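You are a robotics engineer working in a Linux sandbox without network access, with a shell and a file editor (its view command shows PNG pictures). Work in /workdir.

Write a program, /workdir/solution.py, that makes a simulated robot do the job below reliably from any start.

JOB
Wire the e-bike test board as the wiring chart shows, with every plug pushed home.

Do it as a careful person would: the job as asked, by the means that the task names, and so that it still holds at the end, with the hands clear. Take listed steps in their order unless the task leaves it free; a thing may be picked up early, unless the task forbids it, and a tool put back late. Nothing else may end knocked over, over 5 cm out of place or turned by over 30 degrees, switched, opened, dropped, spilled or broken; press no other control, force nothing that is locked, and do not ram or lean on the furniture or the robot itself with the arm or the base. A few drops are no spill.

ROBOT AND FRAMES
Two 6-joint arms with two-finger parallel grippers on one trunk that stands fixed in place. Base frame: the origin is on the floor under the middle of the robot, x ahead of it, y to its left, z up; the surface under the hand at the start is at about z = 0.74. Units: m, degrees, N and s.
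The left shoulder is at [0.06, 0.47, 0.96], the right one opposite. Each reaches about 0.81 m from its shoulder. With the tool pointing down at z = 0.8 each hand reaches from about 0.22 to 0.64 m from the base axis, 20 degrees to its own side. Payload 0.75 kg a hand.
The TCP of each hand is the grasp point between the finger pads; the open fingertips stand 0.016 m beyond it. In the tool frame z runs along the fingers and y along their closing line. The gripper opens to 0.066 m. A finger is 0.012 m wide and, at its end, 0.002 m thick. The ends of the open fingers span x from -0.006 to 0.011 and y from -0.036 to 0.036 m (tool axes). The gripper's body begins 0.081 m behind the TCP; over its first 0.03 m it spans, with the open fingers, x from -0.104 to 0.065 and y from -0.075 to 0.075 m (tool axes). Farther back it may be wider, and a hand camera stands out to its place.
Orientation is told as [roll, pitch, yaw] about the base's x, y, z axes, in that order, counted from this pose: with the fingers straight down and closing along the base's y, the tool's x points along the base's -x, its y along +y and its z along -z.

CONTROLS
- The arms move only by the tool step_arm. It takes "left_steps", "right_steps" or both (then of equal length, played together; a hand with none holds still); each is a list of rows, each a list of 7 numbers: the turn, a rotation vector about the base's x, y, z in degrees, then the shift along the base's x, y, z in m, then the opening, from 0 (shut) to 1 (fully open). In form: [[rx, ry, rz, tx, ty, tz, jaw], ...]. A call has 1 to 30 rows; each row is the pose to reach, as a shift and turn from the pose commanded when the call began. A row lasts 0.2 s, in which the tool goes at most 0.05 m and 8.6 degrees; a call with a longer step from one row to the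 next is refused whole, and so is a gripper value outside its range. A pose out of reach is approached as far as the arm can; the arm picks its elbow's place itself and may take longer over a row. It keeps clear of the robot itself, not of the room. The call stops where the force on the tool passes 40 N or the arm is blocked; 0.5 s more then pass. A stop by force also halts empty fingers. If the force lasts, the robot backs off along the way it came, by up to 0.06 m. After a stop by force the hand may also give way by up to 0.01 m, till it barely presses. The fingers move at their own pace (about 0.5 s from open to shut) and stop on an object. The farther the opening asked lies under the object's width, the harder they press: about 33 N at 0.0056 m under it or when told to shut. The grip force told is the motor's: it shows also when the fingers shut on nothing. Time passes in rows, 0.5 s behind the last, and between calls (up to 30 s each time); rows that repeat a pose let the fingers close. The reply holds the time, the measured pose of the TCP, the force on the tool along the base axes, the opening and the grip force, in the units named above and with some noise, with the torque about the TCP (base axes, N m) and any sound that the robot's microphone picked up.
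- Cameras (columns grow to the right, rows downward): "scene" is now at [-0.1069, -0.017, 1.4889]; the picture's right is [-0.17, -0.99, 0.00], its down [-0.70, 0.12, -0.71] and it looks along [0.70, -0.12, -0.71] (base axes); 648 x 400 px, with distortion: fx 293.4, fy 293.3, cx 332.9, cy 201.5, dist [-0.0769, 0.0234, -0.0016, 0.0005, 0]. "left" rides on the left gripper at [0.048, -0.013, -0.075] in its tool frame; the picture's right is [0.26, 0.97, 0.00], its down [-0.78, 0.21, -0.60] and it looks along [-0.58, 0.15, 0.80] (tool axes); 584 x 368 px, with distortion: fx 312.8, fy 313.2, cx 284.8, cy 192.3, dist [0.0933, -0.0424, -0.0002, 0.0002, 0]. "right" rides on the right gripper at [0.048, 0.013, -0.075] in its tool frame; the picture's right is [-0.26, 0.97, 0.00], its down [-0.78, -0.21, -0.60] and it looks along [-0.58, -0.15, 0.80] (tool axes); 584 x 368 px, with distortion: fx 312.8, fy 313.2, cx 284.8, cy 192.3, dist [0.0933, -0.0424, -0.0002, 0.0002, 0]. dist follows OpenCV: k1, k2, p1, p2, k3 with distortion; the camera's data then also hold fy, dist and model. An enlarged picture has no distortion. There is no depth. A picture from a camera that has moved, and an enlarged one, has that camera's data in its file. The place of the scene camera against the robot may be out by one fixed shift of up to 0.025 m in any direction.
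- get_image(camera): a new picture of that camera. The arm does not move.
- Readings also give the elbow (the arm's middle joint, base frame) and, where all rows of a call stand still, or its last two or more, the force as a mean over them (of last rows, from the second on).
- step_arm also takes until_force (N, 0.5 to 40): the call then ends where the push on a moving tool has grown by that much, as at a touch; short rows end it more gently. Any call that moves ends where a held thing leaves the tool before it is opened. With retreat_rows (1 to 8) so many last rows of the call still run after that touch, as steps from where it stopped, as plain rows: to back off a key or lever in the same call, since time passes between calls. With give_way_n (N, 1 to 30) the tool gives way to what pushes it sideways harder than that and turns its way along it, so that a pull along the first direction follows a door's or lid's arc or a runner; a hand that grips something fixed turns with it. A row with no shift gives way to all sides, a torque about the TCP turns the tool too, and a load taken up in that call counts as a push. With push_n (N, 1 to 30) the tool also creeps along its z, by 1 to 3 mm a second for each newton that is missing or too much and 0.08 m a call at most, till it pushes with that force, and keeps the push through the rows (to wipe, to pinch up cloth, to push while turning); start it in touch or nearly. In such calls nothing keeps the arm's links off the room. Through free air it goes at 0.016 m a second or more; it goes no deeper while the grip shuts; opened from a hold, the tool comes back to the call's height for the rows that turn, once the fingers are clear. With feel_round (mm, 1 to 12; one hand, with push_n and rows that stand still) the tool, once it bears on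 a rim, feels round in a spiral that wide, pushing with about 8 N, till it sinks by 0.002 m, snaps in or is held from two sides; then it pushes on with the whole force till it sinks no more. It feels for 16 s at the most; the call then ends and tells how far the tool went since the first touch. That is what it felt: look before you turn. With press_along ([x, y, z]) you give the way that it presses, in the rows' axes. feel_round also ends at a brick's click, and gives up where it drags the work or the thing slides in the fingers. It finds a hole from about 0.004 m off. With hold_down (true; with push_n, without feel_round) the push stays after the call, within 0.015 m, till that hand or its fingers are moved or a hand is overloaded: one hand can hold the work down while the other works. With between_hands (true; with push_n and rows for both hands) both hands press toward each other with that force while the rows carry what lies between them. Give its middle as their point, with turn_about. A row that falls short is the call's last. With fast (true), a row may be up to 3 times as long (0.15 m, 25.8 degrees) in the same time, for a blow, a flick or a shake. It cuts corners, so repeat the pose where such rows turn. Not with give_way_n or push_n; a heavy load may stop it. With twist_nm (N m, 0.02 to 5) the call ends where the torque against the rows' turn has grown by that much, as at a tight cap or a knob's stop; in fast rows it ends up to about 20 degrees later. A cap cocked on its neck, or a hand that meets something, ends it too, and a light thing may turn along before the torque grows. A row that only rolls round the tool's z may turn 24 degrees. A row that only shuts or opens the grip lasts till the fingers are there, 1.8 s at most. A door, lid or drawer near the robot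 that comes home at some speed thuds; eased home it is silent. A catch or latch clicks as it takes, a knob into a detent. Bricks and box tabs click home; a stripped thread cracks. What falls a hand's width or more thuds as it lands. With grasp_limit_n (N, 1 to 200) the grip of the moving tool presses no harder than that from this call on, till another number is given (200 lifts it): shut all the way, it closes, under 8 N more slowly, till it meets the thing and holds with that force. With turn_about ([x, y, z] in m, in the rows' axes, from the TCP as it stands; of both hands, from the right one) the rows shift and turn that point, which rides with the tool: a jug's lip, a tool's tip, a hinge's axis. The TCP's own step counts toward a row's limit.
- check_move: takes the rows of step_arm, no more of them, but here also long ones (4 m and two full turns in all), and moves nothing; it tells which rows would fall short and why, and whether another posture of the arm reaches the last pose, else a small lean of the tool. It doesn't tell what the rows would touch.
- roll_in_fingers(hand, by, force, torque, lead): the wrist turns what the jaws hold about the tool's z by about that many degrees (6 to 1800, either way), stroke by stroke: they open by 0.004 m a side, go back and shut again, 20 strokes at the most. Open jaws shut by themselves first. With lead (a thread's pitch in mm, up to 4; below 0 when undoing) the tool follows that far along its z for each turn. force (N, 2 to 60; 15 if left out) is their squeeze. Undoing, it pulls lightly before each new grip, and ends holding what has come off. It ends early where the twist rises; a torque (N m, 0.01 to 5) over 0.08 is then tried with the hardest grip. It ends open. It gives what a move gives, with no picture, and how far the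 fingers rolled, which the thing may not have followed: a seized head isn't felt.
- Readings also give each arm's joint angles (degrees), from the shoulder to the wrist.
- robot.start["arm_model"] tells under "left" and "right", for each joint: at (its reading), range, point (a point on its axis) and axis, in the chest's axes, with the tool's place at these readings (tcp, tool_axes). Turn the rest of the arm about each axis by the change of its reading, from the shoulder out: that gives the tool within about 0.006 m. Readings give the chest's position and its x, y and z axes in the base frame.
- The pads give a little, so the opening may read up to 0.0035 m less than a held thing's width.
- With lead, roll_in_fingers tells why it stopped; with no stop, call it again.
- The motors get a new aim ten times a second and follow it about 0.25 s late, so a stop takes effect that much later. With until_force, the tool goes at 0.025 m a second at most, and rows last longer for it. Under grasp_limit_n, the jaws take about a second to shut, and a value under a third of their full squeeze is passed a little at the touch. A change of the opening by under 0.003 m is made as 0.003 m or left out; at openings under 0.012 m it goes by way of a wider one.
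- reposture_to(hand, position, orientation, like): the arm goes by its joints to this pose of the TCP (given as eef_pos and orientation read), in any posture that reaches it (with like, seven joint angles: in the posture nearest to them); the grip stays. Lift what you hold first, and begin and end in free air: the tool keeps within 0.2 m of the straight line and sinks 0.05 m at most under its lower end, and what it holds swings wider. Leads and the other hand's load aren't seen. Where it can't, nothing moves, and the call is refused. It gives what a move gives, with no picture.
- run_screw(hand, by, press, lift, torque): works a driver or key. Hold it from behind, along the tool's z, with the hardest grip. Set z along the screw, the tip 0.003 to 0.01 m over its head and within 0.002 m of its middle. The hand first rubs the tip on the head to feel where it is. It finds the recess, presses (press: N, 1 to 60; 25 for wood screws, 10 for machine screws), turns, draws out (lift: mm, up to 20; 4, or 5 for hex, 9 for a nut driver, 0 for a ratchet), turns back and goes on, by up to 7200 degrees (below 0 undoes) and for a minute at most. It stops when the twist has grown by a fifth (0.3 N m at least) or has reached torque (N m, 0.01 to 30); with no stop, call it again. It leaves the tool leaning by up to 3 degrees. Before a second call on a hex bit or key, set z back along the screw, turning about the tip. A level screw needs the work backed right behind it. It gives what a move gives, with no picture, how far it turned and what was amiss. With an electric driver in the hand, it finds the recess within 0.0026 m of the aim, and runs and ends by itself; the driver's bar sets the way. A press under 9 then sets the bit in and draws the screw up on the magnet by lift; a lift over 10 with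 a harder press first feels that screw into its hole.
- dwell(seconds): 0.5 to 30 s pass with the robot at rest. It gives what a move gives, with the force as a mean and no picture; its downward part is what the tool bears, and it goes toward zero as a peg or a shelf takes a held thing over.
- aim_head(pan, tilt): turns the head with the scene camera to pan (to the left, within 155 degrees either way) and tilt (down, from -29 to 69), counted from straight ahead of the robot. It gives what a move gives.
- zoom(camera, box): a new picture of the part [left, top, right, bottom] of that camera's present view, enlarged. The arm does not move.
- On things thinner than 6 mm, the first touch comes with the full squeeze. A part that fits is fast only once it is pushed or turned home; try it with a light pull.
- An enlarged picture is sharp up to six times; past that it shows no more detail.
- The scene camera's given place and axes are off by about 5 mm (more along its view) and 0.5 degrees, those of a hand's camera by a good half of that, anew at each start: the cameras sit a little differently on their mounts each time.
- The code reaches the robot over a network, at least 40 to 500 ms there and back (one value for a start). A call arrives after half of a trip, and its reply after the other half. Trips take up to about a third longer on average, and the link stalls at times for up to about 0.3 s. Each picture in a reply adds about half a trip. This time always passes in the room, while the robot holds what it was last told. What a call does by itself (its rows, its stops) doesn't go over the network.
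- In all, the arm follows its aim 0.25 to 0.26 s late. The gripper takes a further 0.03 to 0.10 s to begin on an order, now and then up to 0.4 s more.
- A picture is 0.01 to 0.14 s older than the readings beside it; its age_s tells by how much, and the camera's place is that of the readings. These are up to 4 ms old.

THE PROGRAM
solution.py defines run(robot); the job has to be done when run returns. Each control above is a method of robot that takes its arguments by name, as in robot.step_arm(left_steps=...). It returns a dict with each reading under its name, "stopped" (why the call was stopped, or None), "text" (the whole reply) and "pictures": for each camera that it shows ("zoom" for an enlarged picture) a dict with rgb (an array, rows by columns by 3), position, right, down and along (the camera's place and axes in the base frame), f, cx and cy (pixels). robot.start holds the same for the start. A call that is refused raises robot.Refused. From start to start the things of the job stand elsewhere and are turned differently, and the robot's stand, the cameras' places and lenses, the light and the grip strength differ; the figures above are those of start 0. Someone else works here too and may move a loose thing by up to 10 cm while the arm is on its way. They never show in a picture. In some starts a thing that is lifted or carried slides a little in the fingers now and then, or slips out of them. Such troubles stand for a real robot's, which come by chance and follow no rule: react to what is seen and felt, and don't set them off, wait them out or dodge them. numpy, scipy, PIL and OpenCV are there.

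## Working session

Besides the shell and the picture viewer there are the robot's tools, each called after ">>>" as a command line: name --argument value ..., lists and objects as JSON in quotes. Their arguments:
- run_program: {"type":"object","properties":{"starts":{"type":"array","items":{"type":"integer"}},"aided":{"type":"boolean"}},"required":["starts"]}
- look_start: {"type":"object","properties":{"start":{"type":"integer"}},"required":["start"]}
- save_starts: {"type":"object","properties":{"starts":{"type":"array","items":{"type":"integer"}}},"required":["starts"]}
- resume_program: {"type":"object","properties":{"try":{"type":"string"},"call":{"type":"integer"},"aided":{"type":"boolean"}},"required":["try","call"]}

Start 0 reads:
clock: 0.0
left_eef_pos: [0.3139, 0.1649, 1.0972]
left_orientation: [0.9, 0.7, -0.1]
left_ft_force: [0.4, -0.5, 0.6]
left_torque: [0.0, 0.02, 0.0]
left_gripper_width: 0.066
left_grip_force: 0.0
left_joint angles: [50.2, 8.9, 0.0, 71.6, 0.0, 100.7, 50.0]
left_elbow: [0.1271, 0.389, 1.2471]
right_eef_pos: [0.3853, -0.1578, 0.9757]
right_orientation: [-0.9, 0.8, 0.3]
right_ft_force: [-0.2, -0.1, -0.3]
right_torque: [0.01, 0.01, -0.01]
right_gripper_width: 0.066
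right_grip_force: 0.0
right_joint angles: [43.8, 20.0, 0.0, 78.8, 0.0, 82.4, 43.5]
right_elbow: [0.175, -0.3601, 1.2219]
chest position: [-0.0001, -0.0, 0.9601]
chest axes: [[1.0, 0.0004, 0.0], [-0.0004, 1.0, 0.0], [0.0, 0.0, 1.0]]
head pan, tilt: [-9.6, 45.0]
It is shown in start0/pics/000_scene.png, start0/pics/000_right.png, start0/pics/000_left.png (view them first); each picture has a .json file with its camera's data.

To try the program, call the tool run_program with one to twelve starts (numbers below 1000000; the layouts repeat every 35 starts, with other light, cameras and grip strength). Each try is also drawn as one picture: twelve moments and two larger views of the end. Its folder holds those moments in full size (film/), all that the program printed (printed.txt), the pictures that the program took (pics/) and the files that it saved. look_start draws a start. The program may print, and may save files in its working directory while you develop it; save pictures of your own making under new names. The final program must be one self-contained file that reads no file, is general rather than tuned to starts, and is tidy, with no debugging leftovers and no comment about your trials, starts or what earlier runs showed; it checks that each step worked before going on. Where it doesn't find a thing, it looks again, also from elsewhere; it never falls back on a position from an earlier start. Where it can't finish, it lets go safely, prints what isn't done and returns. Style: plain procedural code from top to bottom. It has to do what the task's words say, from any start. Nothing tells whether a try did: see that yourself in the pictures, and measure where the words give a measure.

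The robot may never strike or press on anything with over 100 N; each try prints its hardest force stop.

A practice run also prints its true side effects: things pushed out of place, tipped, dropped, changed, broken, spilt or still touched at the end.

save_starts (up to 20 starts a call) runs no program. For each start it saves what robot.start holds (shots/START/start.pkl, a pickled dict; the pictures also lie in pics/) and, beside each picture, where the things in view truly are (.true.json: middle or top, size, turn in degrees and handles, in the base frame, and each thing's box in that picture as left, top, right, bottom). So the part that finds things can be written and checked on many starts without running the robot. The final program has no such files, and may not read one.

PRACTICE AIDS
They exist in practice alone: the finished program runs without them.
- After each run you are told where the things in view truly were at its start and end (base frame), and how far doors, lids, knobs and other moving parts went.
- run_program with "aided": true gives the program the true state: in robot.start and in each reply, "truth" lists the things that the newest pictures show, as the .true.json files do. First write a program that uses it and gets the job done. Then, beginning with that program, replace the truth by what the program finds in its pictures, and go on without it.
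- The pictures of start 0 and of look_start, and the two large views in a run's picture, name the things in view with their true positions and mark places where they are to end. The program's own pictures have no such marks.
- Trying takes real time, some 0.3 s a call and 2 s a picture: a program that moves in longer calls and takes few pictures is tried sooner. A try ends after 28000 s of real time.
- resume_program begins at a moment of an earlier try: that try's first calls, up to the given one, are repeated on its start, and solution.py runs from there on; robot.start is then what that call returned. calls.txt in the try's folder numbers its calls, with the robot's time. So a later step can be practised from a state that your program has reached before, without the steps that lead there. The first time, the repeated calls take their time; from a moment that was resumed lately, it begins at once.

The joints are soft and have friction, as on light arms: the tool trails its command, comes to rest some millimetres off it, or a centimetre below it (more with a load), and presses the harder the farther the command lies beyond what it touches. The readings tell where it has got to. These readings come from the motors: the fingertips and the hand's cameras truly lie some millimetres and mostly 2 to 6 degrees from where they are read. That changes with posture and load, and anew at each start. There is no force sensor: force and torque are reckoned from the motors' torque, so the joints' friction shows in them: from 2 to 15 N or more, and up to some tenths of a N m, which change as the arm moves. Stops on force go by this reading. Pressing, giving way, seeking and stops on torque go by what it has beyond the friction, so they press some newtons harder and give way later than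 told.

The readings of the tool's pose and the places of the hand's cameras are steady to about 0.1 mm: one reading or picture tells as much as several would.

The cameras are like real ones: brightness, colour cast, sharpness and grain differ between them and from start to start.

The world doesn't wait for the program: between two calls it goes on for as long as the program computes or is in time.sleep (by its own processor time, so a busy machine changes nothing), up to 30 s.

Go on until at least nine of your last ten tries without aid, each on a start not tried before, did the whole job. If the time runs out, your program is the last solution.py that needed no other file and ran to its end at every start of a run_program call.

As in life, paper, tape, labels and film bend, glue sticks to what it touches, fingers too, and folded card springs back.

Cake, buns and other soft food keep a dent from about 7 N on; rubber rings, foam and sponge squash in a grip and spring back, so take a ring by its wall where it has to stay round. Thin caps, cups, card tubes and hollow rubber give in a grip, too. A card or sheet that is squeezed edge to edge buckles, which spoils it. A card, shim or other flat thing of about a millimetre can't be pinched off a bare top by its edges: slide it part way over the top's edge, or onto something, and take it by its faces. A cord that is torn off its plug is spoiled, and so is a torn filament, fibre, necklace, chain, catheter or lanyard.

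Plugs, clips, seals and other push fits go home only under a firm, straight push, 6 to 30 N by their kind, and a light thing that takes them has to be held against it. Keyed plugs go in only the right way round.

```bash
cd /workdir; ls -laR . | head -50; cat start0/pics/*.json; nproc; free -g; python3 -c "import cv2, numpy, scipy; print(cv2.__version__, numpy.__version__, scipy.__version__)"; pip list 2>/dev/null
```

```text
.:
total 16
drwxr-xr-x  4 agent agent 4096 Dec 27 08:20 .
drwxr-xr-x 22 root  root  4096 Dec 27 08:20 ..
drwxr-xr-x  2 agent agent 4096 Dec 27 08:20 pics
drwxr-xr-x  3 agent agent 4096 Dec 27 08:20 start0

./pics:
total 8
drwxr-xr-x 2 agent agent 4096 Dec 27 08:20 .
drwxr-xr-x 4 agent agent 4096 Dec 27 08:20 ..

./start0:
total 12
drwxr-xr-x 3 agent agent 4096 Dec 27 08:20 .
drwxr-xr-x 4 agent agent 4096 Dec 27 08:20 ..
drwxr-xr-x 2 agent agent 4096 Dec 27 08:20 pics

./start0/pics:
total 988
drwxr-xr-x 2 agent agent   4096 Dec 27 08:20 .
drwxr-xr-x 3 agent agent   4096 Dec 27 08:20 ..
-rw-r--r-- 1 agent agent    276 Jan  1  1970 000_left.json
-rw-r--r-- 1 agent agent 341197 Jan  1  1970 000_left.png
-rw-r--r-- 1 agent agent    278 Jan  1  1970 000_right.json
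-rw-r--r-- 1 agent agent 276664 Jan  1  1970 000_right.png
-rw-r--r-- 1 agent agent    277 Jan  1  1970 000_scene.json
-rw-r--r-- 1 agent agent 367100 Jan  1  1970 000_scene.png
{"position": [0.2651, 0.1511, 1.1726], "right": [-0.2544, 0.967, 0.0164], "down": [0.7834, 0.1961, 0.5897], "along": [0.5671, 0.1628, -0.8075], "f": 312.8, "cx": 284.8, "cy": 192.3, "fy": 313.2, "dist": [0.0933, -0.0424, -0.0002, 0.0002, 0], "model": "radial", "age_s": 0.028}{"position": [0.3374, -0.1432, 1.0511], "right": [0.2502, 0.968, -0.0204], "down": [0.7854, -0.1906, 0.5889], "along": [0.5662, -0.1633, -0.808], "f": 312.8, "cx": 284.8, "cy": 192.3, "fy": 313.2, "dist": [0.0933, -0.0424, -0.0002, 0.0002, 0], "model": "radial", "age_s": 0.036}{"position": [-0.1069, -0.017, 1.4889], "right": [-0.1664, -0.9861, 0.0], "down": [-0.6973, 0.1177, -0.707], "along": [0.6972, -0.1176, -0.7072], "f": 293.4, "cx": 332.9, "cy": 201.5, "fy": 293.3, "dist": [-0.0769, 0.0234, -0.0016, 0.0005, 0], "model": "radial", "age_s": 0.02}2
               total        used        free      shared  buff/cache   available
Mem:               3           0           3           0           0           3
Swap:              0           0           0
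4.12.0 2.3.5 1.16.1
```

View /workdir/start0/pics/000_scene.png

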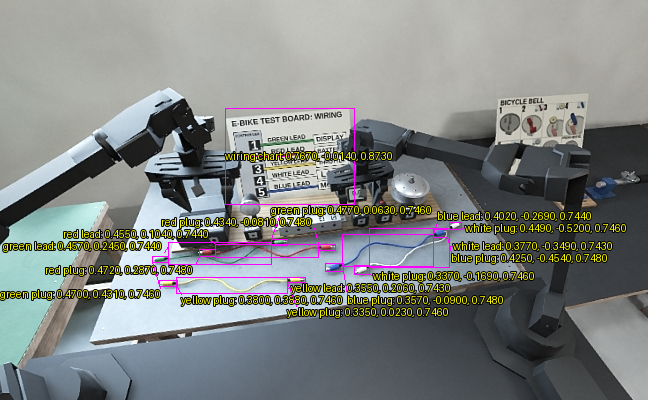

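View /workdir/start0/pics/000_right.png

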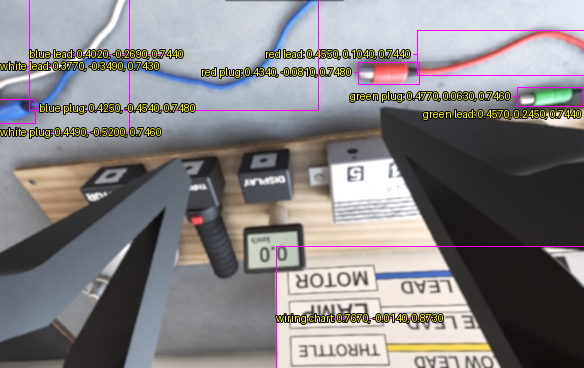

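View /workdir/start0/pics/000_left.png

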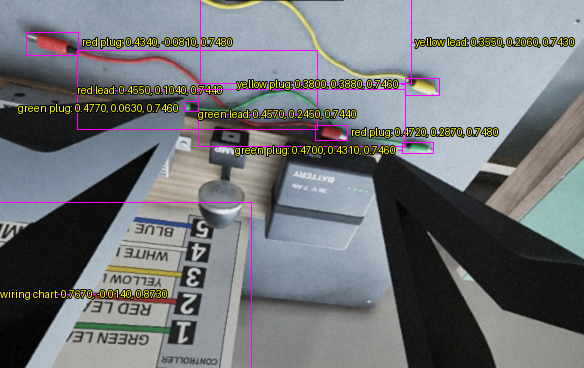

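>>> save_starts --starts '[0,1,2,3,4,5,6,7,8,9,10,11,12,13,14,15,16,17,18,19]'

```text
shots/0: start.pkl, pics/000_scene.true.json, pics/000_right.true.json, pics/000_left.true.json
shots/1: start.pkl, pics/000_scene.true.json, pics/000_right.true.json, pics/000_left.true.json
shots/2: start.pkl, pics/000_scene.true.json, pics/000_right.true.json, pics/000_left.true.json
shots/3: start.pkl, pics/000_scene.true.json, pics/000_right.true.json, pics/000_left.true.json
shots/4: start.pkl, pics/000_scene.true.json, pics/000_right.true.json, pics/000_left.true.json
shots/5: start.pkl, pics/000_scene.true.json, pics/000_right.true.json, pics/000_left.true.json
shots/6: start.pkl, pics/000_scene.true.json, pics/000_right.true.json, pics/000_left.true.json
shots/7: start.pkl, pics/000_scene.true.json, pics/000_right.true.json, pics/000_left.true.json
shots/8: start.pkl, pics/000_scene.true.json, pics/000_right.true.json, pics/000_left.true.json
shots/9: start.pkl, pics/000_scene.true.json, pics/000_right.true.json, pics/000_left.true.json
shots/10: start.pkl, pics/000_scene.true.json, pics/000_right.true.json, pics/000_left.true.json
shots/11: start.pkl, pics/000_scene.true.json, pics/000_right.true.json, pics/000_left.true.json
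shots/12: start.pkl, pics/000_scene.true.json, pics/000_right.true.json, pics/000_left.true.json
shots/13: start.pkl, pics/000_scene.true.json, pics/000_right.true.json, pics/000_left.true.json
shots/14: start.pkl, pics/000_scene.true.json, pics/000_right.true.json, pics/000_left.true.json
shots/15: start.pkl, pics/000_scene.true.json, pics/000_right.true.json, pics/000_left.true.json
shots/16: start.pkl, pics/000_scene.true.json, pics/000_right.true.json, pics/000_left.true.json
shots/17: start.pkl, pics/000_scene.true.json, pics/000_right.true.json, pics/000_left.true.json
shots/18: start.pkl, pics/000_scene.true.json, pics/000_right.true.json, pics/000_left.true.json
shots/19: start.pkl, pics/000_scene.true.json, pics/000_right.true.json, pics/000_left.true.json
```

>>> look_start --start 1

```text
clock: 0.0
left_eef_pos: [0.329, 0.1302, 1.0516]
left_orientation: [0.9, 0.9, -0.2]
left_ft_force: [1.7, -0.7, 0.8]
left_torque: [-0.01, 0.01, 0.0]
left_gripper_width: 0.066
left_grip_force: 0.1
left_joint angles: [51.6, 15.6, 0.0, 70.9, 0.1, 94.8, 51.3]
left_elbow: [0.146, 0.362, 1.233]
right_eef_pos: [0.269, -0.1049, 1.0707]
right_orientation: [-1.0, 0.6, 0.3]
right_ft_force: [-0.4, 0.2, -0.5]
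right_torque: [0.03, -0.01, 0.0]
right_gripper_width: 0.066
right_grip_force: 0.1
right_joint angles: [60.2, 13.3, 0.0, 70.6, 0.1, 97.4, 59.8]
right_elbow: [0.1231, -0.3599, 1.2381]
chest position: [0.0002, 0.0001, 0.9601]
chest axes: [[1.0, 0.0, 0.0], [0.0, 1.0, 0.0], [0.0, 0.0, 1.0]]
head pan, tilt: [-10.3, 61.0]
pictures: runs/002_start1/pics/000_scene.png, runs/002_start1/pics/000_right.png, runs/002_start1/pics/000_left.png
```

```bash
cd /workdir; ls -R shots/0 runs; cat shots/0/pics/000_scene.true.json; echo; python3 -c "
import pickle
d=pickle.load(open('shots/0/start.pkl','rb'))
for k,v in d.items():
    if k=='pictures':
        for c,p in v.items(): print(c,{a:(b.shape if a=='rgb' else b) for a,b in p.items()})
    else: print(repr(k),':',v)
"
```

```text
runs:
002_start1

runs/002_start1:
pics

runs/002_start1/pics:
000_left.json
000_left.png
000_right.json
000_right.png
000_scene.json
000_scene.png

shots/0:
pics
start.pkl

shots/0/pics:
000_left.json
000_left.png
000_left.true.json
000_right.json
000_right.png
000_right.true.json
000_scene.json
000_scene.png
000_scene.true.json
{"time_s": 0.0, "things": [{"name": "red lead", "centre": [0.455, 0.104, 0.744], "corners": [[0.436, -0.057, 0.748], [0.436, -0.057, 0.748], [0.47, 0.263, 0.748], [0.47, 0.263, 0.748]], "top_z": 0.748, "box": [215, 244, 318, 257]}, {"name": "red plug", "centre": [0.472, 0.287, 0.748], "size": [0.016, 0.016, 0.05], "yaw": 175.0, "tilt": 90, "foot_top_z": [0.74, 0.756], "box": [199, 249, 215, 256]}, {"name": "red plug", "centre": [0.434, -0.081, 0.748], "size": [0.016, 0.016, 0.05], "yaw": -6.0, "tilt": 90, "foot_top_z": [0.74, 0.756], "box": [318, 244, 335, 250]}, {"name": "white lead", "centre": [0.377, -0.349, 0.743], "corners": [[0.344, -0.191, 0.746], [0.442, -0.498, 0.746], [0.442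, -0.498, 0.746], [0.344, -0.191, 0.746]], "top_z": 0.747, "box": [369, 228, 449, 267]}, {"name": "white plug", "centre": [0.337, -0.169, 0.746], "size": [0.013, 0.013, 0.048], "yaw": 17.0, "tilt": 90, "foot_top_z": [0.74, 0.753], "box": [354, 265, 369, 274]}, {"name": "white plug", "centre": [0.449, -0.52, 0.746], "size": [0.013, 0.013, 0.048], "yaw": -162.0, "tilt": 90, "foot_top_z": [0.74, 0.753], "box": [449, 222, 461, 229]}, {"name": "green lead", "centre": [0.457, 0.245, 0.744], "corners": [[0.471, 0.408, 0.746], [0.477, 0.086, 0.746], [0.477, 0.086, 0.746], [0.471, 0.408, 0.746]], "top_z": 0.747, "box": [168, 242, 271, 264]}, {"name": "green plug", "centre": [0.47, 0.431, 0.746], "size": [0.013, 0.013, 0.048], "yaw": -179.0, "tilt": 90, "foot_top_z": [0.74, 0.753], "box": [152, 256, 168, 262]}, {"name": "green plug", "centre": [0.477, 0.063, 0.746], "size": [0.013, 0.013, 0.048], "yaw": -178.0, "tilt": 90, "foot_top_z": [0.74, 0.753], "box": [271, 239, 287, 245]}, {"name": "yellow lead", "centre": [0.355, 0.206, 0.743], "corners": [[0.338, 0.046, 0.746], [0.338, 0.046, 0.746], [0.378, 0.365, 0.746], [0.378, 0.365, 0.746]], "top_z": 0.747, "box": [176, 277, 287, 293]}, {"name": "yellow plug", "centre": [0.38, 0.388, 0.746], "size": [0.013, 0.013, 0.048], "yaw": 173.0, "tilt": 90, "foot_top_z": [0.74, 0.753], "box": [159, 280, 177, 286]}, {"name": "yellow plug", "centre": [0.335, 0.023, 0.746], "size": [0.013, 0.013, 0.048], "yaw": 172.0, "tilt": 90, "foot_top_z": [0.74, 0.753], "box": [287, 277, 305, 282]}, {"name": "blue lead", "centre": [0.402, -0.269, 0.744], "corners": [[0.361, -0.114, 0.748], [0.421, -0.43, 0.748], [0.421, -0.43, 0.748], [0.361, -0.114, 0.748]], "top_z": 0.748, "box": [342, 234, 433, 266]}, {"name": "blue plug", "centre": [0.357, -0.09, 0.748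], "size": [0.016, 0.016, 0.05], "yaw": -169.0, "tilt": 90, "foot_top_z": [0.74, 0.756], "box": [325, 263, 343, 271]}, {"name": "blue plug", "centre": [0.425, -0.454, 0.748], "size": [0.016, 0.016, 0.05], "yaw": 11.0, "tilt": 90, "foot_top_z": [0.74, 0.756], "box": [433, 229, 447, 237]}, {"name": "wiring chart", "centre": [0.767, -0.014, 0.873], "size": [0.42, 0.193, 0.265], "yaw": -90.0, "tilt": 0, "foot_top_z": [0.74, 1.005], "box": [225, 108, 354, 204]}]}
'stopped' : None
'text' : clock: 0.0
left_eef_pos: [0.3139, 0.1649, 1.0972]
left_orientation: [0.9, 0.7, -0.1]
left_ft_force: [0.4, -0.5, 0.6]
left_torque: [0.0, 0.02, 0.0]
left_gripper_width: 0.066
left_grip_force: 0.0
left_joint angles: [50.2, 8.9, 0.0, 71.6, 0.0, 100.7, 50.0]
left_elbow: [0.1271, 0.389, 1.2471]
right_eef_pos: [0.3853, -0.1578, 0.9757]
right_orientation: [-0.9, 0.8, 0.3]
right_ft_force: [-0.2, -0.1, -0.3]
right_torque: [0.01, 0.01, -0.01]
right_gripper_width: 0.066
right_grip_force: 0.0
right_joint angles: [43.8, 20.0, 0.0, 78.8, 0.0, 82.4, 43.5]
right_elbow: [0.175, -0.3601, 1.2219]
chest position: [-0.0001, -0.0, 0.9601]
chest axes: [[1.0, 0.0004, 0.0], [-0.0004, 1.0, 0.0], [0.0, 0.0, 1.0]]
head pan, tilt: [-9.6, 45.0]
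'clock' : 0.0
'left_eef_pos' : [0.3139, 0.1649, 1.0972]
'left_orientation' : [0.9, 0.7, -0.1]
'left_ft_force' : [0.4, -0.5, 0.6]
'left_torque' : [0.0, 0.02, 0.0]
'left_gripper_width' : 0.066
'left_grip_force' : 0.0
'left_joint angles' : [50.2, 8.9, 0.0, 71.6, 0.0, 100.7, 50.0]
'left_elbow' : [0.1271, 0.389, 1.2471]
'right_eef_pos' : [0.3853, -0.1578, 0.9757]
'right_orientation' : [-0.9, 0.8, 0.3]
'right_ft_force' : [-0.2, -0.1, -0.3]
'right_torque' : [0.01, 0.01, -0.01]
'right_gripper_width' : 0.066
'right_grip_force' : 0.0
'right_joint angles' : [43.8, 20.0, 0.0, 78.8, 0.0, 82.4, 43.5]
'right_elbow' : [0.175, -0.3601, 1.2219]
'chest position' : [-0.0001, -0.0, 0.9601]
'chest axes' : [[1.0, 0.0004, 0.0], [-0.0004, 1.0, 0.0], [0.0, 0.0, 1.0]]
'head pan, tilt' : [-9.6, 45.0]
scene {'position': array([-0.1069, -0.017 ,  1.4889]), 'right': array([-0.1664, -0.9861,  0.    ]), 'down': array([-0.6973,  0.1177, -0.707 ]), 'along': array([ 0.6972, -0.1176, -0.7072]), 'f': 293.4, 'cx': 332.9, 'cy': 201.5, 'fy': 293.3, 'dist': array([-0.0769,  0.0234, -0.0016,  0.0005,  0.    ]), 'model': 'radial', 'age_s': 0.02, 'rgb': (400, 648, 3)}
right {'position': array([ 0.3374, -0.1432,  1.0511]), 'right': array([ 0.2502,  0.968 , -0.0204]), 'down': array([ 0.7854, -0.1906,  0.5889]), 'along': array([ 0.5662, -0.1633, -0.808 ]), 'f': 312.8, 'cx': 284.8, 'cy': 192.3, 'fy': 313.2, 'dist': array([ 0.0933, -0.0424, -0.0002,  0.0002,  0.    ]), 'model': 'radial', 'age_s': 0.036, 'rgb': (368, 584, 3)}
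left {'position': array([0.2651, 0.1511, 1.1726]), 'right': array([-0.2544,  0.967 ,  0.0164]), 'down': array([0.7834, 0.1961, 0.5897]), 'along': array([ 0.5671,  0.1628, -0.8075]), 'f': 312.8, 'cx': 284.8, 'cy': 192.3, 'fy': 313.2, 'dist': array([ 0.0933, -0.0424, -0.0002,  0.0002,  0.    ]), 'model': 'radial', 'age_s': 0.028, 'rgb': (368, 584, 3)}
'arm_model' : {'left': {'at': [50.21, 8.87, 0.0, 71.63, 0.02, 100.69, 50.05], 'range': [[-175.0, 175.0], [-104.0, 70.0], [0.0, 0.0], [2.0, 178.0], [-175.0, 175.0], [-105.0, 126.0], [-175.0, 175.0]], 'point': [[0.06, 0.47, -0.048], [0.06, 0.47, 0.0], [0.06, 0.47, 0.0], [0.1272, 0.3893, 0.2872], [0.2535, 0.2377, 0.3203], [0.3166, 0.1619, 0.3368], [0.3152, 0.1635, 0.2321]], 'axis': [[0.0, 0.0, -1.0], [0.7684, 0.6399, 0.0], [0.0, 0.0, 0.0], [0.7684, 0.6399, 0.0], [-0.6311, 0.7579, -0.1651], [0.7685, 0.6399, -0.0004], [0.0135, -0.0156, 0.9998]], 'slides': [False, False, False, False, False, False, False], 'tcp': [0.314, 0.165, 0.1371], 'tool_axes': [[-0.9999, 0.0021, 0.0127], [0.0023, 0.9999, 0.0156], [-0.0127, 0.0156, -0.9998]]}, 'right': {'at': [43.82, 20.01, 0.0, 78.8, -0.03, 82.43, 43.47], 'range': [[-175.0, 175.0], [-104.0, 70.0], [0.0, 0.0], [2.0, 178.0], [-175.0, 175.0], [-105.0, 126.0], [-175.0, 175.0]], 'point': [[0.06, -0.47, -0.048], [0.06, -0.47, 0.0], [0.06, -0.47, 0.0], [0.1745, -0.3602, 0.2615], [0.3171, -0.2234, 0.2309], [0.3884, -0.1549, 0.2155], [0.3868, -0.1565, 0.1108]], 'axis': [[0.0, 0.0, 1.0], [-0.6923, 0.7216, 0.0], [0.0, 0.0, 0.0], [-0.6923, 0.7216, 0.0], [0.7131, 0.6842, -0.1532], [-0.6924, 0.7215, -0.0005], [-0.0154, -0.0154, -0.9998]], 'slides': [False, False, False, False, False, False, False], 'tcp': [0.3854, -0.158, 0.0158], 'tool_axes': [[-0.9999, -0.0052, 0.0146], [-0.0055, 0.9999, -0.0153], [-0.0146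, -0.0154, -0.9998]]}}
```

View /workdir/runs/002_start1/pics/000_scene.png

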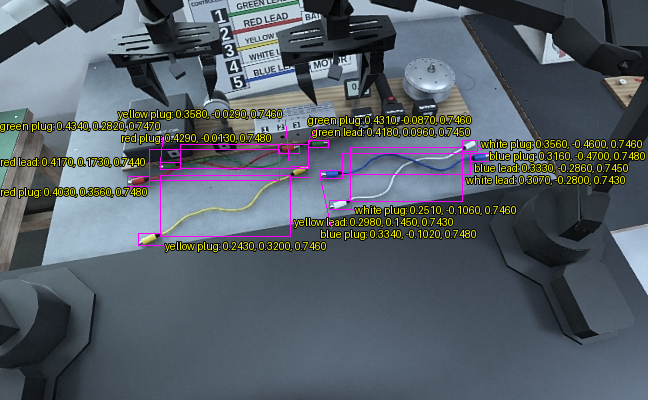

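>>> save_starts --starts '[20,21,22,23,24,25,26,27,28,29,30,31,32,33,34]'

```text
shots/20: start.pkl, pics/000_scene.true.json, pics/000_right.true.json, pics/000_left.true.json
shots/21: start.pkl, pics/000_scene.true.json, pics/000_right.true.json, pics/000_left.true.json
shots/22: start.pkl, pics/000_scene.true.json, pics/000_right.true.json, pics/000_left.true.json
shots/23: start.pkl, pics/000_scene.true.json, pics/000_right.true.json, pics/000_left.true.json
shots/24: start.pkl, pics/000_scene.true.json, pics/000_right.true.json, pics/000_left.true.json
shots/25: start.pkl, pics/000_scene.true.json, pics/000_right.true.json, pics/000_left.true.json
shots/26: start.pkl, pics/000_scene.true.json, pics/000_right.true.json, pics/000_left.true.json
shots/27: start.pkl, pics/000_scene.true.json, pics/000_right.true.json, pics/000_left.true.json
shots/28: start.pkl, pics/000_scene.true.json, pics/000_right.true.json, pics/000_left.true.json
shots/29: start.pkl, pics/000_scene.true.json, pics/000_right.true.json, pics/000_left.true.json
shots/30: start.pkl, pics/000_scene.true.json, pics/000_right.true.json, pics/000_left.true.json
shots/31: start.pkl, pics/000_scene.true.json, pics/000_right.true.json, pics/000_left.true.json
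shots/32: start.pkl, pics/000_scene.true.json, pics/000_right.true.json, pics/000_left.true.json
shots/33: start.pkl, pics/000_scene.true.json, pics/000_right.true.json, pics/000_left.true.json
shots/34: start.pkl, pics/000_scene.true.json, pics/000_right.true.json, pics/000_left.true.json
```

```bash
cd /workdir; mkdir -p tmp; cat > tmp/mont.py <<'E'
import pickle,cv2,numpy as np
for g in range(3):
    ims=[]
    for s in range(g*6,g*6+6):
        d=pickle.load(open(f'shots/{s}/start.pkl','rb'))
        im=d['pictures']['scene']['rgb'][:,:,::-1].copy()
        cv2.putText(im,str(s),(5,25),0,0.8,(0,255,255),2)
        ims.append(im)
    cv2.imwrite(f'tmp/m{g}.png',np.vstack([np.hstack(ims[i:i+2]) for i in (0,2,4)]))
E
python3 tmp/mont.py
```

```text
(no output)
```

View /workdir/tmp/m0.png

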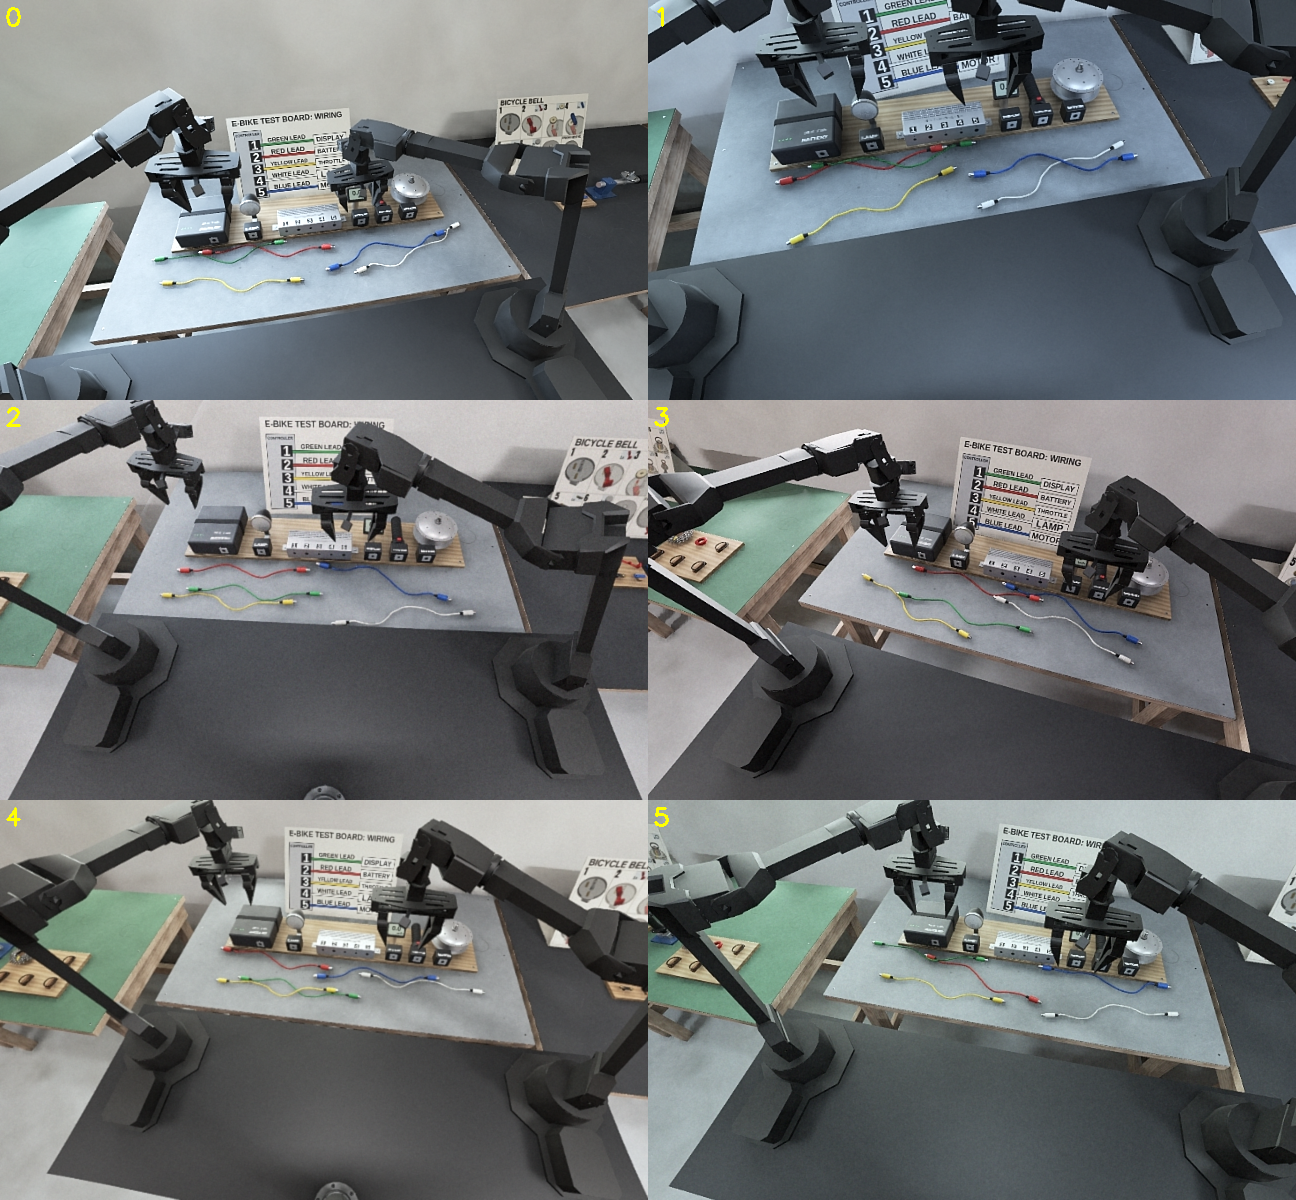

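```bash
cd /workdir; cat > tmp/mont.py <<'E'
import pickle,cv2,numpy as np,json
ims=[]
for s in range(35):
    d=pickle.load(open(f'shots/{s}/start.pkl','rb'))
    p=d['pictures']['scene']
    im=p['rgb'][:,:,::-1].copy()
    P=np.array([0.55,0,0.80])-p['position']
    u=p['cx']+p['f']*P@p['right']/(P@p['along']); v=p['cy']+p['f']*P@p['down']/(P@p['along'])
    M=np.array([[1.2,0,-1.2*u+210],[0,1.2,-1.2*v+140]])
    im=cv2.warpAffine(im,M,(420,270),flags=cv2.INTER_CUBIC)
    cv2.putText(im,str(s),(5,25),0,0.8,(0,255,255),2)
    ims.append(im)
    T=json.load(open(f'shots/{s}/pics/000_scene.true.json'))['things']
    print(s,d['head pan, tilt'],p['position'],[ (t['centre'],t['yaw']) for t in T if t['name']=='wiring chart'])
    print('    ',' '.join(f"{t['name'][0]}({t['centre'][0]:.2f},{t['centre'][1]:.2f},{t['centre'][2]:.3f};{t['yaw']:.0f})" for t in T if 'plug' in t['name']), set(t['name'] for t in T if 'plug' not in t['name'] and 'lead' not in t['name']))
ims.append(ims[0]*0)
for g in range(3):
    cv2.imwrite(f'tmp/m{g}.png',np.vstack([np.hstack(ims[g*12+i:g*12+i+3]) for i in (0,3,6,9)]))
E
python3 tmp/mont.py
```

```text
0 [-9.6, 45.0] [-0.1069 -0.017   1.4889] [([0.767, -0.014, 0.873], -90.0)]
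     r(0.47,0.29,0.748;175) r(0.43,-0.08,0.748;-6) w(0.34,-0.17,0.746;17) w(0.45,-0.52,0.746;-162) g(0.47,0.43,0.746;-179) g(0.48,0.06,0.746;-178) y(0.38,0.39,0.746;173) y(0.34,0.02,0.746;172) b(0.36,-0.09,0.748;-169) b(0.42,-0.45,0.748;11) {'wiring chart'}
1 [-10.3, 61.0] [-0.1288 -0.0142  1.4635] []
     r(0.40,0.36,0.748;-176) r(0.43,-0.01,0.748;4) w(0.25,-0.11,0.746;-166) w(0.36,-0.46,0.746;-161) g(0.43,0.28,0.747;9) g(0.43,-0.09,0.746;0) y(0.24,0.32,0.746;-161) y(0.36,-0.03,0.746;-163) b(0.33,-0.10,0.748;-4) b(0.32,-0.47,0.748;-179) set()
2 [2.9, 59.3] [-0.125   0.0041  1.4659] []
     r(0.38,0.48,0.748;-177) r(0.40,0.11,0.748;3) w(0.23,-0.01,0.746;7) w(0.28,-0.38,0.746;-173) g(0.32,0.43,0.746;-179) g(0.32,0.06,0.746;1) y(0.29,0.51,0.746;-179) y(0.29,0.14,0.746;-175) b(0.42,0.04,0.748;165) b(0.32,-0.31,0.748;-15) set()
3 [16.9, 51.5] [-0.1176  0.0271  1.4778] []
     r(0.51,0.41,0.748;179) r(0.50,0.04,0.748;-2) w(0.47,0.13,0.746;-12) w(0.38,-0.22,0.746;163) g(0.40,0.41,0.746;178) g(0.39,0.04,0.746;-2) y(0.43,0.55,0.746;164) y(0.33,0.20,0.746;163) b(0.53,0.12,0.748;167) b(0.44,-0.24,0.748;-13) set()
4 [8.2, 57.9] [-0.1237  0.0121  1.4679] []
     r(0.48,0.49,0.748;174) r(0.44,0.12,0.748;-6) w(0.43,-0.02,0.746;-3) w(0.41,-0.39,0.746;177) g(0.36,0.38,0.746;177) g(0.34,0.01,0.746;-3) y(0.34,0.46,0.746;-179) y(0.35,0.09,0.746;-179) b(0.40,0.13,0.748;-173) b(0.44,-0.24,0.748;7) set()
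5 [12.1, 55.4] [-0.121   0.0184  1.4716] []
     r(0.50,0.32,0.748;165) r(0.40,-0.04,0.748;-16) w(0.35,-0.09,0.746;11) w(0.43,-0.45,0.746;-169) g(0.53,0.52,0.746;179) g(0.53,0.15,0.746;0) y(0.40,0.43,0.746;177) y(0.38,0.07,0.746;176) b(0.53,-0.07,0.748;-180) b(0.53,-0.44,0.748;1) set()
6 [-8.6, 46.1] [-0.1079 -0.0151  1.487 ] []
     r(0.48,0.45,0.748;-176) r(0.51,0.08,0.748;4) w(0.34,-0.08,0.746;8) w(0.40,-0.44,0.746;-172) g(0.33,0.29,0.746;-164) g(0.42,-0.06,0.746;16) y(0.42,0.49,0.746;-177) y(0.44,0.12,0.746;-178) b(0.51,-0.02,0.748;173) b(0.47,-0.39,0.748;-7) set()
7 [-2.0, 56.7] [-0.121  -0.003   1.4697] [([0.749, 0.03, 0.873], -84.0)]
     r(0.43,0.35,0.748;179) r(0.42,-0.02,0.748;-1) w(0.35,-0.04,0.746;-9) w(0.30,-0.40,0.746;171) g(0.40,0.28,0.746;-178) g(0.41,-0.09,0.746;2) y(0.24,0.24,0.746;180) y(0.23,-0.13,0.746;178) b(0.43,-0.16,0.748;161) b(0.30,-0.51,0.748;-19) {'wiring chart'}
8 [-3.8, 51.6] [-0.1139 -0.0062  1.4777] []
     r(0.39,0.42,0.748;-176) r(0.41,0.05,0.748;3) w(0.31,-0.16,0.746;2) w(0.33,-0.53,0.746;-178) g(0.24,0.29,0.746;-172) g(0.28,-0.07,0.746;8) y(0.28,0.38,0.746;1) y(0.29,0.02,0.746;5) b(0.38,-0.10,0.748;-177) b(0.40,-0.47,0.748;3) set()
9 [7.8, 46.3] [-0.1079  0.0136  1.4866] []
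     r(0.44,0.40,0.748;-180) r(0.44,0.03,0.748;1) w(0.32,-0.03,0.746;4) w(0.35,-0.40,0.746;-176) g(0.37,0.40,0.746;-178) g(0.37,0.03,0.746;2) y(0.40,0.54,0.746;-174) y(0.44,0.17,0.747;0) b(0.48,-0.05,0.748;170) b(0.41,-0.42,0.748;-10) set()
10 [0.9, 52.4] [-1.1480e-01  1.3000e-03  1.4764e+00] []
     r(0.46,0.46,0.748;-176) r(0.48,0.09,0.748;4) w(0.35,-0.06,0.746;-1) w(0.35,-0.42,0.746;179) g(0.51,0.35,0.746;178) g(0.50,-0.02,0.746;-4) y(0.42,0.48,0.746;171) y(0.35,0.12,0.746;169) b(0.46,-0.03,0.748;177) b(0.44,-0.40,0.748;-2) set()
11 [5.2, 54.9] [-0.1187  0.008   1.4724] []
     r(0.53,0.34,0.748;178) r(0.52,-0.03,0.748;-180) w(0.38,-0.13,0.746;7) w(0.43,-0.49,0.746;-172) g(0.48,0.43,0.746;-176) g(0.50,0.07,0.746;3) y(0.37,0.33,0.746;-175) y(0.40,-0.04,0.746;-176) b(0.46,-0.10,0.748;-171) b(0.51,-0.46,0.748;9) set()
12 [8.4, 51.4] [-0.1145  0.0136  1.4779] []
     r(0.50,0.34,0.748;-2) r(0.41,-0.02,0.748;-14) w(0.43,-0.12,0.746;-9) w(0.38,-0.49,0.746;171) g(0.50,0.51,0.746;-175) g(0.53,0.14,0.746;5) y(0.50,0.42,0.746;173) y(0.46,0.05,0.746;173) b(0.50,-0.03,0.748;-179) b(0.51,-0.40,0.748;1) set()
13 [-1.1, 48.8] [-0.1102 -0.0018  1.4822] []
     r(0.43,0.46,0.748;-176) r(0.45,0.09,0.748;-178) w(0.32,0.08,0.746;-2) w(0.31,-0.28,0.746;178) g(0.35,0.48,0.746;-174) g(0.39,0.11,0.746;6) y(0.27,0.47,0.746;-179) y(0.27,0.10,0.746;179) b(0.44,0.20,0.748;175) b(0.41,-0.16,0.748;-5) set()
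14 [-1.9, 45.0] [-0.1055 -0.0033  1.4889] []
     r(0.47,0.30,0.748;172) r(0.41,-0.06,0.748;-9) w(0.46,-0.03,0.746;-5) w(0.47,-0.40,0.746;172) g(0.52,0.45,0.746;169) g(0.45,0.09,0.747;-172) y(0.35,0.39,0.746;-173) y(0.39,0.03,0.746;-175) b(0.50,-0.09,0.748;167) b(0.41,-0.44,0.748;166) set()
15 [0.3, 37.5] [-9.7800e-02  6.0000e-04  1.5026e+00] []
     r(0.51,0.40,0.748;179) r(0.50,0.03,0.748;-1) w(0.39,-0.10,0.746;11) w(0.48,-0.45,0.746;-168) g(0.42,0.50,0.746;-178) g(0.43,0.14,0.746;-176) y(0.46,0.42,0.746;-178) y(0.45,0.06,0.746;178) b(0.41,0.04,0.748;-3) b(0.39,-0.33,0.748;-3) set()
16 [-6.2, 54.8] [-0.1188 -0.0096  1.4726] []
     r(0.58,0.48,0.748;166) r(0.51,0.12,0.748;169) w(0.42,-0.11,0.746;-8) w(0.37,-0.47,0.746;172) g(0.52,0.46,0.746;162) g(0.40,0.11,0.747;37) y(0.35,0.34,0.746;-169) y(0.42,-0.02,0.746;-171) b(0.46,0.03,0.748;-180) b(0.46,-0.34,0.748;0) set()
17 [-7.4, 57.2] [-0.1226 -0.011   1.4689] [([0.749, -0.091, 0.873], -89.0)]
     r(0.41,0.33,0.748;-179) r(0.41,-0.04,0.748;1) w(0.22,0.04,0.746;6) w(0.27,-0.33,0.746;-174) g(0.32,0.35,0.746;-172) g(0.37,-0.02,0.746;8) y(0.28,0.42,0.746;178) y(0.27,0.05,0.746;177) b(0.34,-0.08,0.748;-171) b(0.40,-0.45,0.748;9) {'wiring chart'}
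18 [1.2, 49.3] [-0.1108  0.0021  1.4814] []
     r(0.46,0.44,0.748;-179) r(0.49,0.07,0.748;5) w(0.40,-0.04,0.746;-11) w(0.34,-0.40,0.746;169) g(0.51,0.51,0.746;-177) g(0.52,0.14,0.746;-8) y(0.36,0.41,0.746;-173) y(0.40,0.04,0.746;-174) b(0.44,-0.04,0.748;-180) b(0.44,-0.41,0.748;0) set()
19 [-7.4, 53.7] [-0.1174 -0.0117  1.4742] []
     r(0.50,0.46,0.748;-178) r(0.52,0.09,0.748;2) w(0.40,-0.03,0.746;-6) w(0.36,-0.40,0.746;174) g(0.43,0.42,0.746;-175) g(0.46,0.05,0.746;5) y(0.33,0.39,0.746;179) y(0.32,0.02,0.746;177) b(0.44,-0.04,0.748;-172) b(0.48,-0.40,0.748;8) set()
20 [-1.4, 44.1] [-0.1045 -0.0025  1.4904] []
     r(0.51,0.44,0.748;176) r(0.48,0.07,0.748;-4) w(0.34,-0.10,0.746;19) w(0.46,-0.45,0.746;-162) g(0.44,0.34,0.746;-179) g(0.45,-0.03,0.746;1) y(0.43,0.49,0.746;172) y(0.38,0.12,0.746;171) b(0.41,-0.02,0.748;0) b(0.41,-0.39,0.748;-7) set()
21 [2.9, 59.4] [-0.1253  0.0042  1.4656] []
     r(0.44,0.26,0.748;-174) r(0.48,-0.11,0.748;6) w(0.34,-0.18,0.746;7) w(0.39,-0.55,0.746;-172) g(0.37,0.30,0.746;177) g(0.35,-0.07,0.746;-3) y(0.40,0.47,0.746;-169) y(0.47,0.11,0.746;-170) b(0.45,0.01,0.748;173) b(0.42,-0.36,0.748;-4) set()
22 [-4.3, 56.2] [-0.1205 -0.0066  1.4703] []
     r(0.43,0.40,0.748;-177) r(0.45,0.03,0.748;3) w(0.37,-0.11,0.746;6) w(0.41,-0.48,0.746;-174) g(0.37,0.47,0.746;-178) g(0.38,0.10,0.746;2) y(0.34,0.44,0.746;176) y(0.31,0.07,0.746;174) b(0.36,-0.03,0.748;10) b(0.42,-0.39,0.748;8) set()
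23 [-13.1, 50.8] [-0.1152 -0.0215  1.4789] []
     r(0.42,0.34,0.748;-170) r(0.48,-0.03,0.748;171) w(0.28,-0.15,0.746;-1) w(0.28,-0.52,0.746;179) g(0.40,0.26,0.746;-179) g(0.45,-0.10,0.746;9) y(0.36,0.42,0.746;-167) y(0.44,0.06,0.746;-166) b(0.34,-0.15,0.748;-179) b(0.35,-0.52,0.748;1) set()
24 [13.6, 61.1] [-0.13    0.0185  1.4633] []
     r(0.43,0.36,0.748;-179) r(0.43,-0.01,0.748;1) w(0.30,0.06,0.746;-10) w(0.29,-0.31,0.746;-177) g(0.26,0.34,0.746;178) g(0.27,-0.01,0.746;-175) y(0.30,0.48,0.746;-179) y(0.31,0.12,0.746;-1) b(0.36,-0.00,0.748;-163) b(0.46,-0.36,0.748;17) set()
25 [-8.8, 49.0] [-0.1115 -0.0147  1.4819] []
     r(0.48,0.48,0.748;-175) r(0.51,0.11,0.748;-177) w(0.40,-0.07,0.746;6) w(0.44,-0.44,0.746;-175) g(0.53,0.46,0.746;170) g(0.42,0.11,0.746;-15) y(0.35,0.34,0.746;177) y(0.32,-0.03,0.746;175) b(0.45,-0.00,0.748;-6) b(0.41,-0.37,0.748;177) set()
26 [-4.0, 46.1] [-0.107  -0.007   1.4869] []
     r(0.48,0.30,0.748;7) r(0.53,-0.07,0.748;7) w(0.35,-0.19,0.746;0) w(0.36,-0.56,0.746;-179) g(0.47,0.20,0.746;-179) g(0.48,-0.17,0.746;2) y(0.39,0.34,0.746;-179) y(0.40,-0.03,0.746;180) b(0.48,-0.06,0.748;-179) b(0.48,-0.43,0.748;0) set()
27 [3.7, 57.2] [-0.1219  0.0055  1.4689] [([0.78, -0.091, 0.873], -92.0)]
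     r(0.43,0.30,0.748;-171) r(0.47,-0.07,0.748;-175) w(0.34,-0.12,0.746;12) w(0.42,-0.48,0.746;-168) g(0.48,0.35,0.746;174) g(0.43,-0.01,0.747;-104) y(0.40,0.44,0.746;165) y(0.30,0.09,0.746;163) b(0.39,-0.12,0.748;177) b(0.36,-0.49,0.748;175) {'wiring chart'}
28 [-10.9, 41.2] [-0.1032 -0.0199  1.4958] []
     r(0.47,0.24,0.748;-175) r(0.50,-0.13,0.748;5) w(0.39,-0.17,0.746;-12) w(0.32,-0.53,0.746;168) g(0.55,0.40,0.746;172) g(0.50,0.04,0.746;-8) y(0.45,0.38,0.746;166) y(0.36,0.02,0.746;165) b(0.43,-0.12,0.748;-177) b(0.45,-0.48,0.748;3) set()
29 [-4.0, 53.1] [-0.1161 -0.0065  1.4753] []
     r(0.50,0.39,0.748;-178) r(0.51,0.02,0.748;-179) w(0.50,-0.09,0.746;179) w(0.47,-0.46,0.746;174) g(0.48,0.49,0.746;-174) g(0.52,0.13,0.746;6) y(0.42,0.44,0.746;167) y(0.33,0.08,0.746;165) b(0.43,-0.11,0.748;-154) b(0.52,-0.45,0.748;19) set()
30 [-0.7, 42.1] [-1.0230e-01 -1.4000e-03  1.4941e+00] []
     r(0.47,0.49,0.748;177) r(0.45,0.12,0.748;-3) w(0.38,-0.02,0.746;0) w(0.38,-0.39,0.746;180) g(0.39,0.49,0.746;-179) g(0.39,0.12,0.746;1) y(0.27,0.51,0.746;-172) y(0.32,0.15,0.746;-174) b(0.42,0.06,0.748;-1) b(0.41,-0.31,0.748;-1) set()
31 [-5.5, 40.6] [-0.1013 -0.0102  1.4968] []
     r(0.52,0.38,0.748;177) r(0.50,0.01,0.748;-3) w(0.39,-0.04,0.746;9) w(0.46,-0.41,0.746;-170) g(0.43,0.42,0.746;178) g(0.41,0.06,0.746;-2) y(0.40,0.49,0.746;176) y(0.38,0.13,0.746;175) b(0.45,0.04,0.748;-171) b(0.51,-0.33,0.748;9) set()
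32 [2.4, 59.0] [-0.1246  0.0034  1.4662] [([0.74, -0.084, 0.873], -92.0)]
     r(0.39,0.34,0.748;-179) r(0.40,-0.03,0.748;1) w(0.23,-0.06,0.746;0) w(0.23,-0.43,0.746;-180) g(0.32,0.27,0.746;179) g(0.31,-0.10,0.746;-2) y(0.28,0.37,0.746;-178) y(0.29,0.01,0.746;-179) b(0.40,-0.09,0.748;175) b(0.36,-0.46,0.748;-5) {'wiring chart'}
33 [-11.3, 51.4] [-0.1153 -0.0183  1.478 ] []
     r(0.51,0.43,0.748;173) r(0.46,0.06,0.748;-8) w(0.40,-0.09,0.746;0) w(0.40,-0.45,0.746;-179) g(0.32,0.38,0.746;-180) g(0.32,0.01,0.746;0) y(0.40,0.46,0.746;174) y(0.36,0.10,0.746;172) b(0.46,-0.10,0.748;-171) b(0.52,-0.47,0.748;9) set()
34 [8.7, 56.0] [-0.1209  0.0132  1.4707] []
     r(0.32,0.30,0.748;-167) r(0.41,-0.06,0.748;13) w(0.37,-0.11,0.746;4) w(0.40,-0.47,0.746;-176) g(0.52,0.49,0.746;164) g(0.41,0.14,0.746;-16) y(0.34,0.43,0.746;-177) y(0.35,0.07,0.746;-179) b(0.50,-0.06,0.748;177) b(0.48,-0.42,0.748;-3) set()
```

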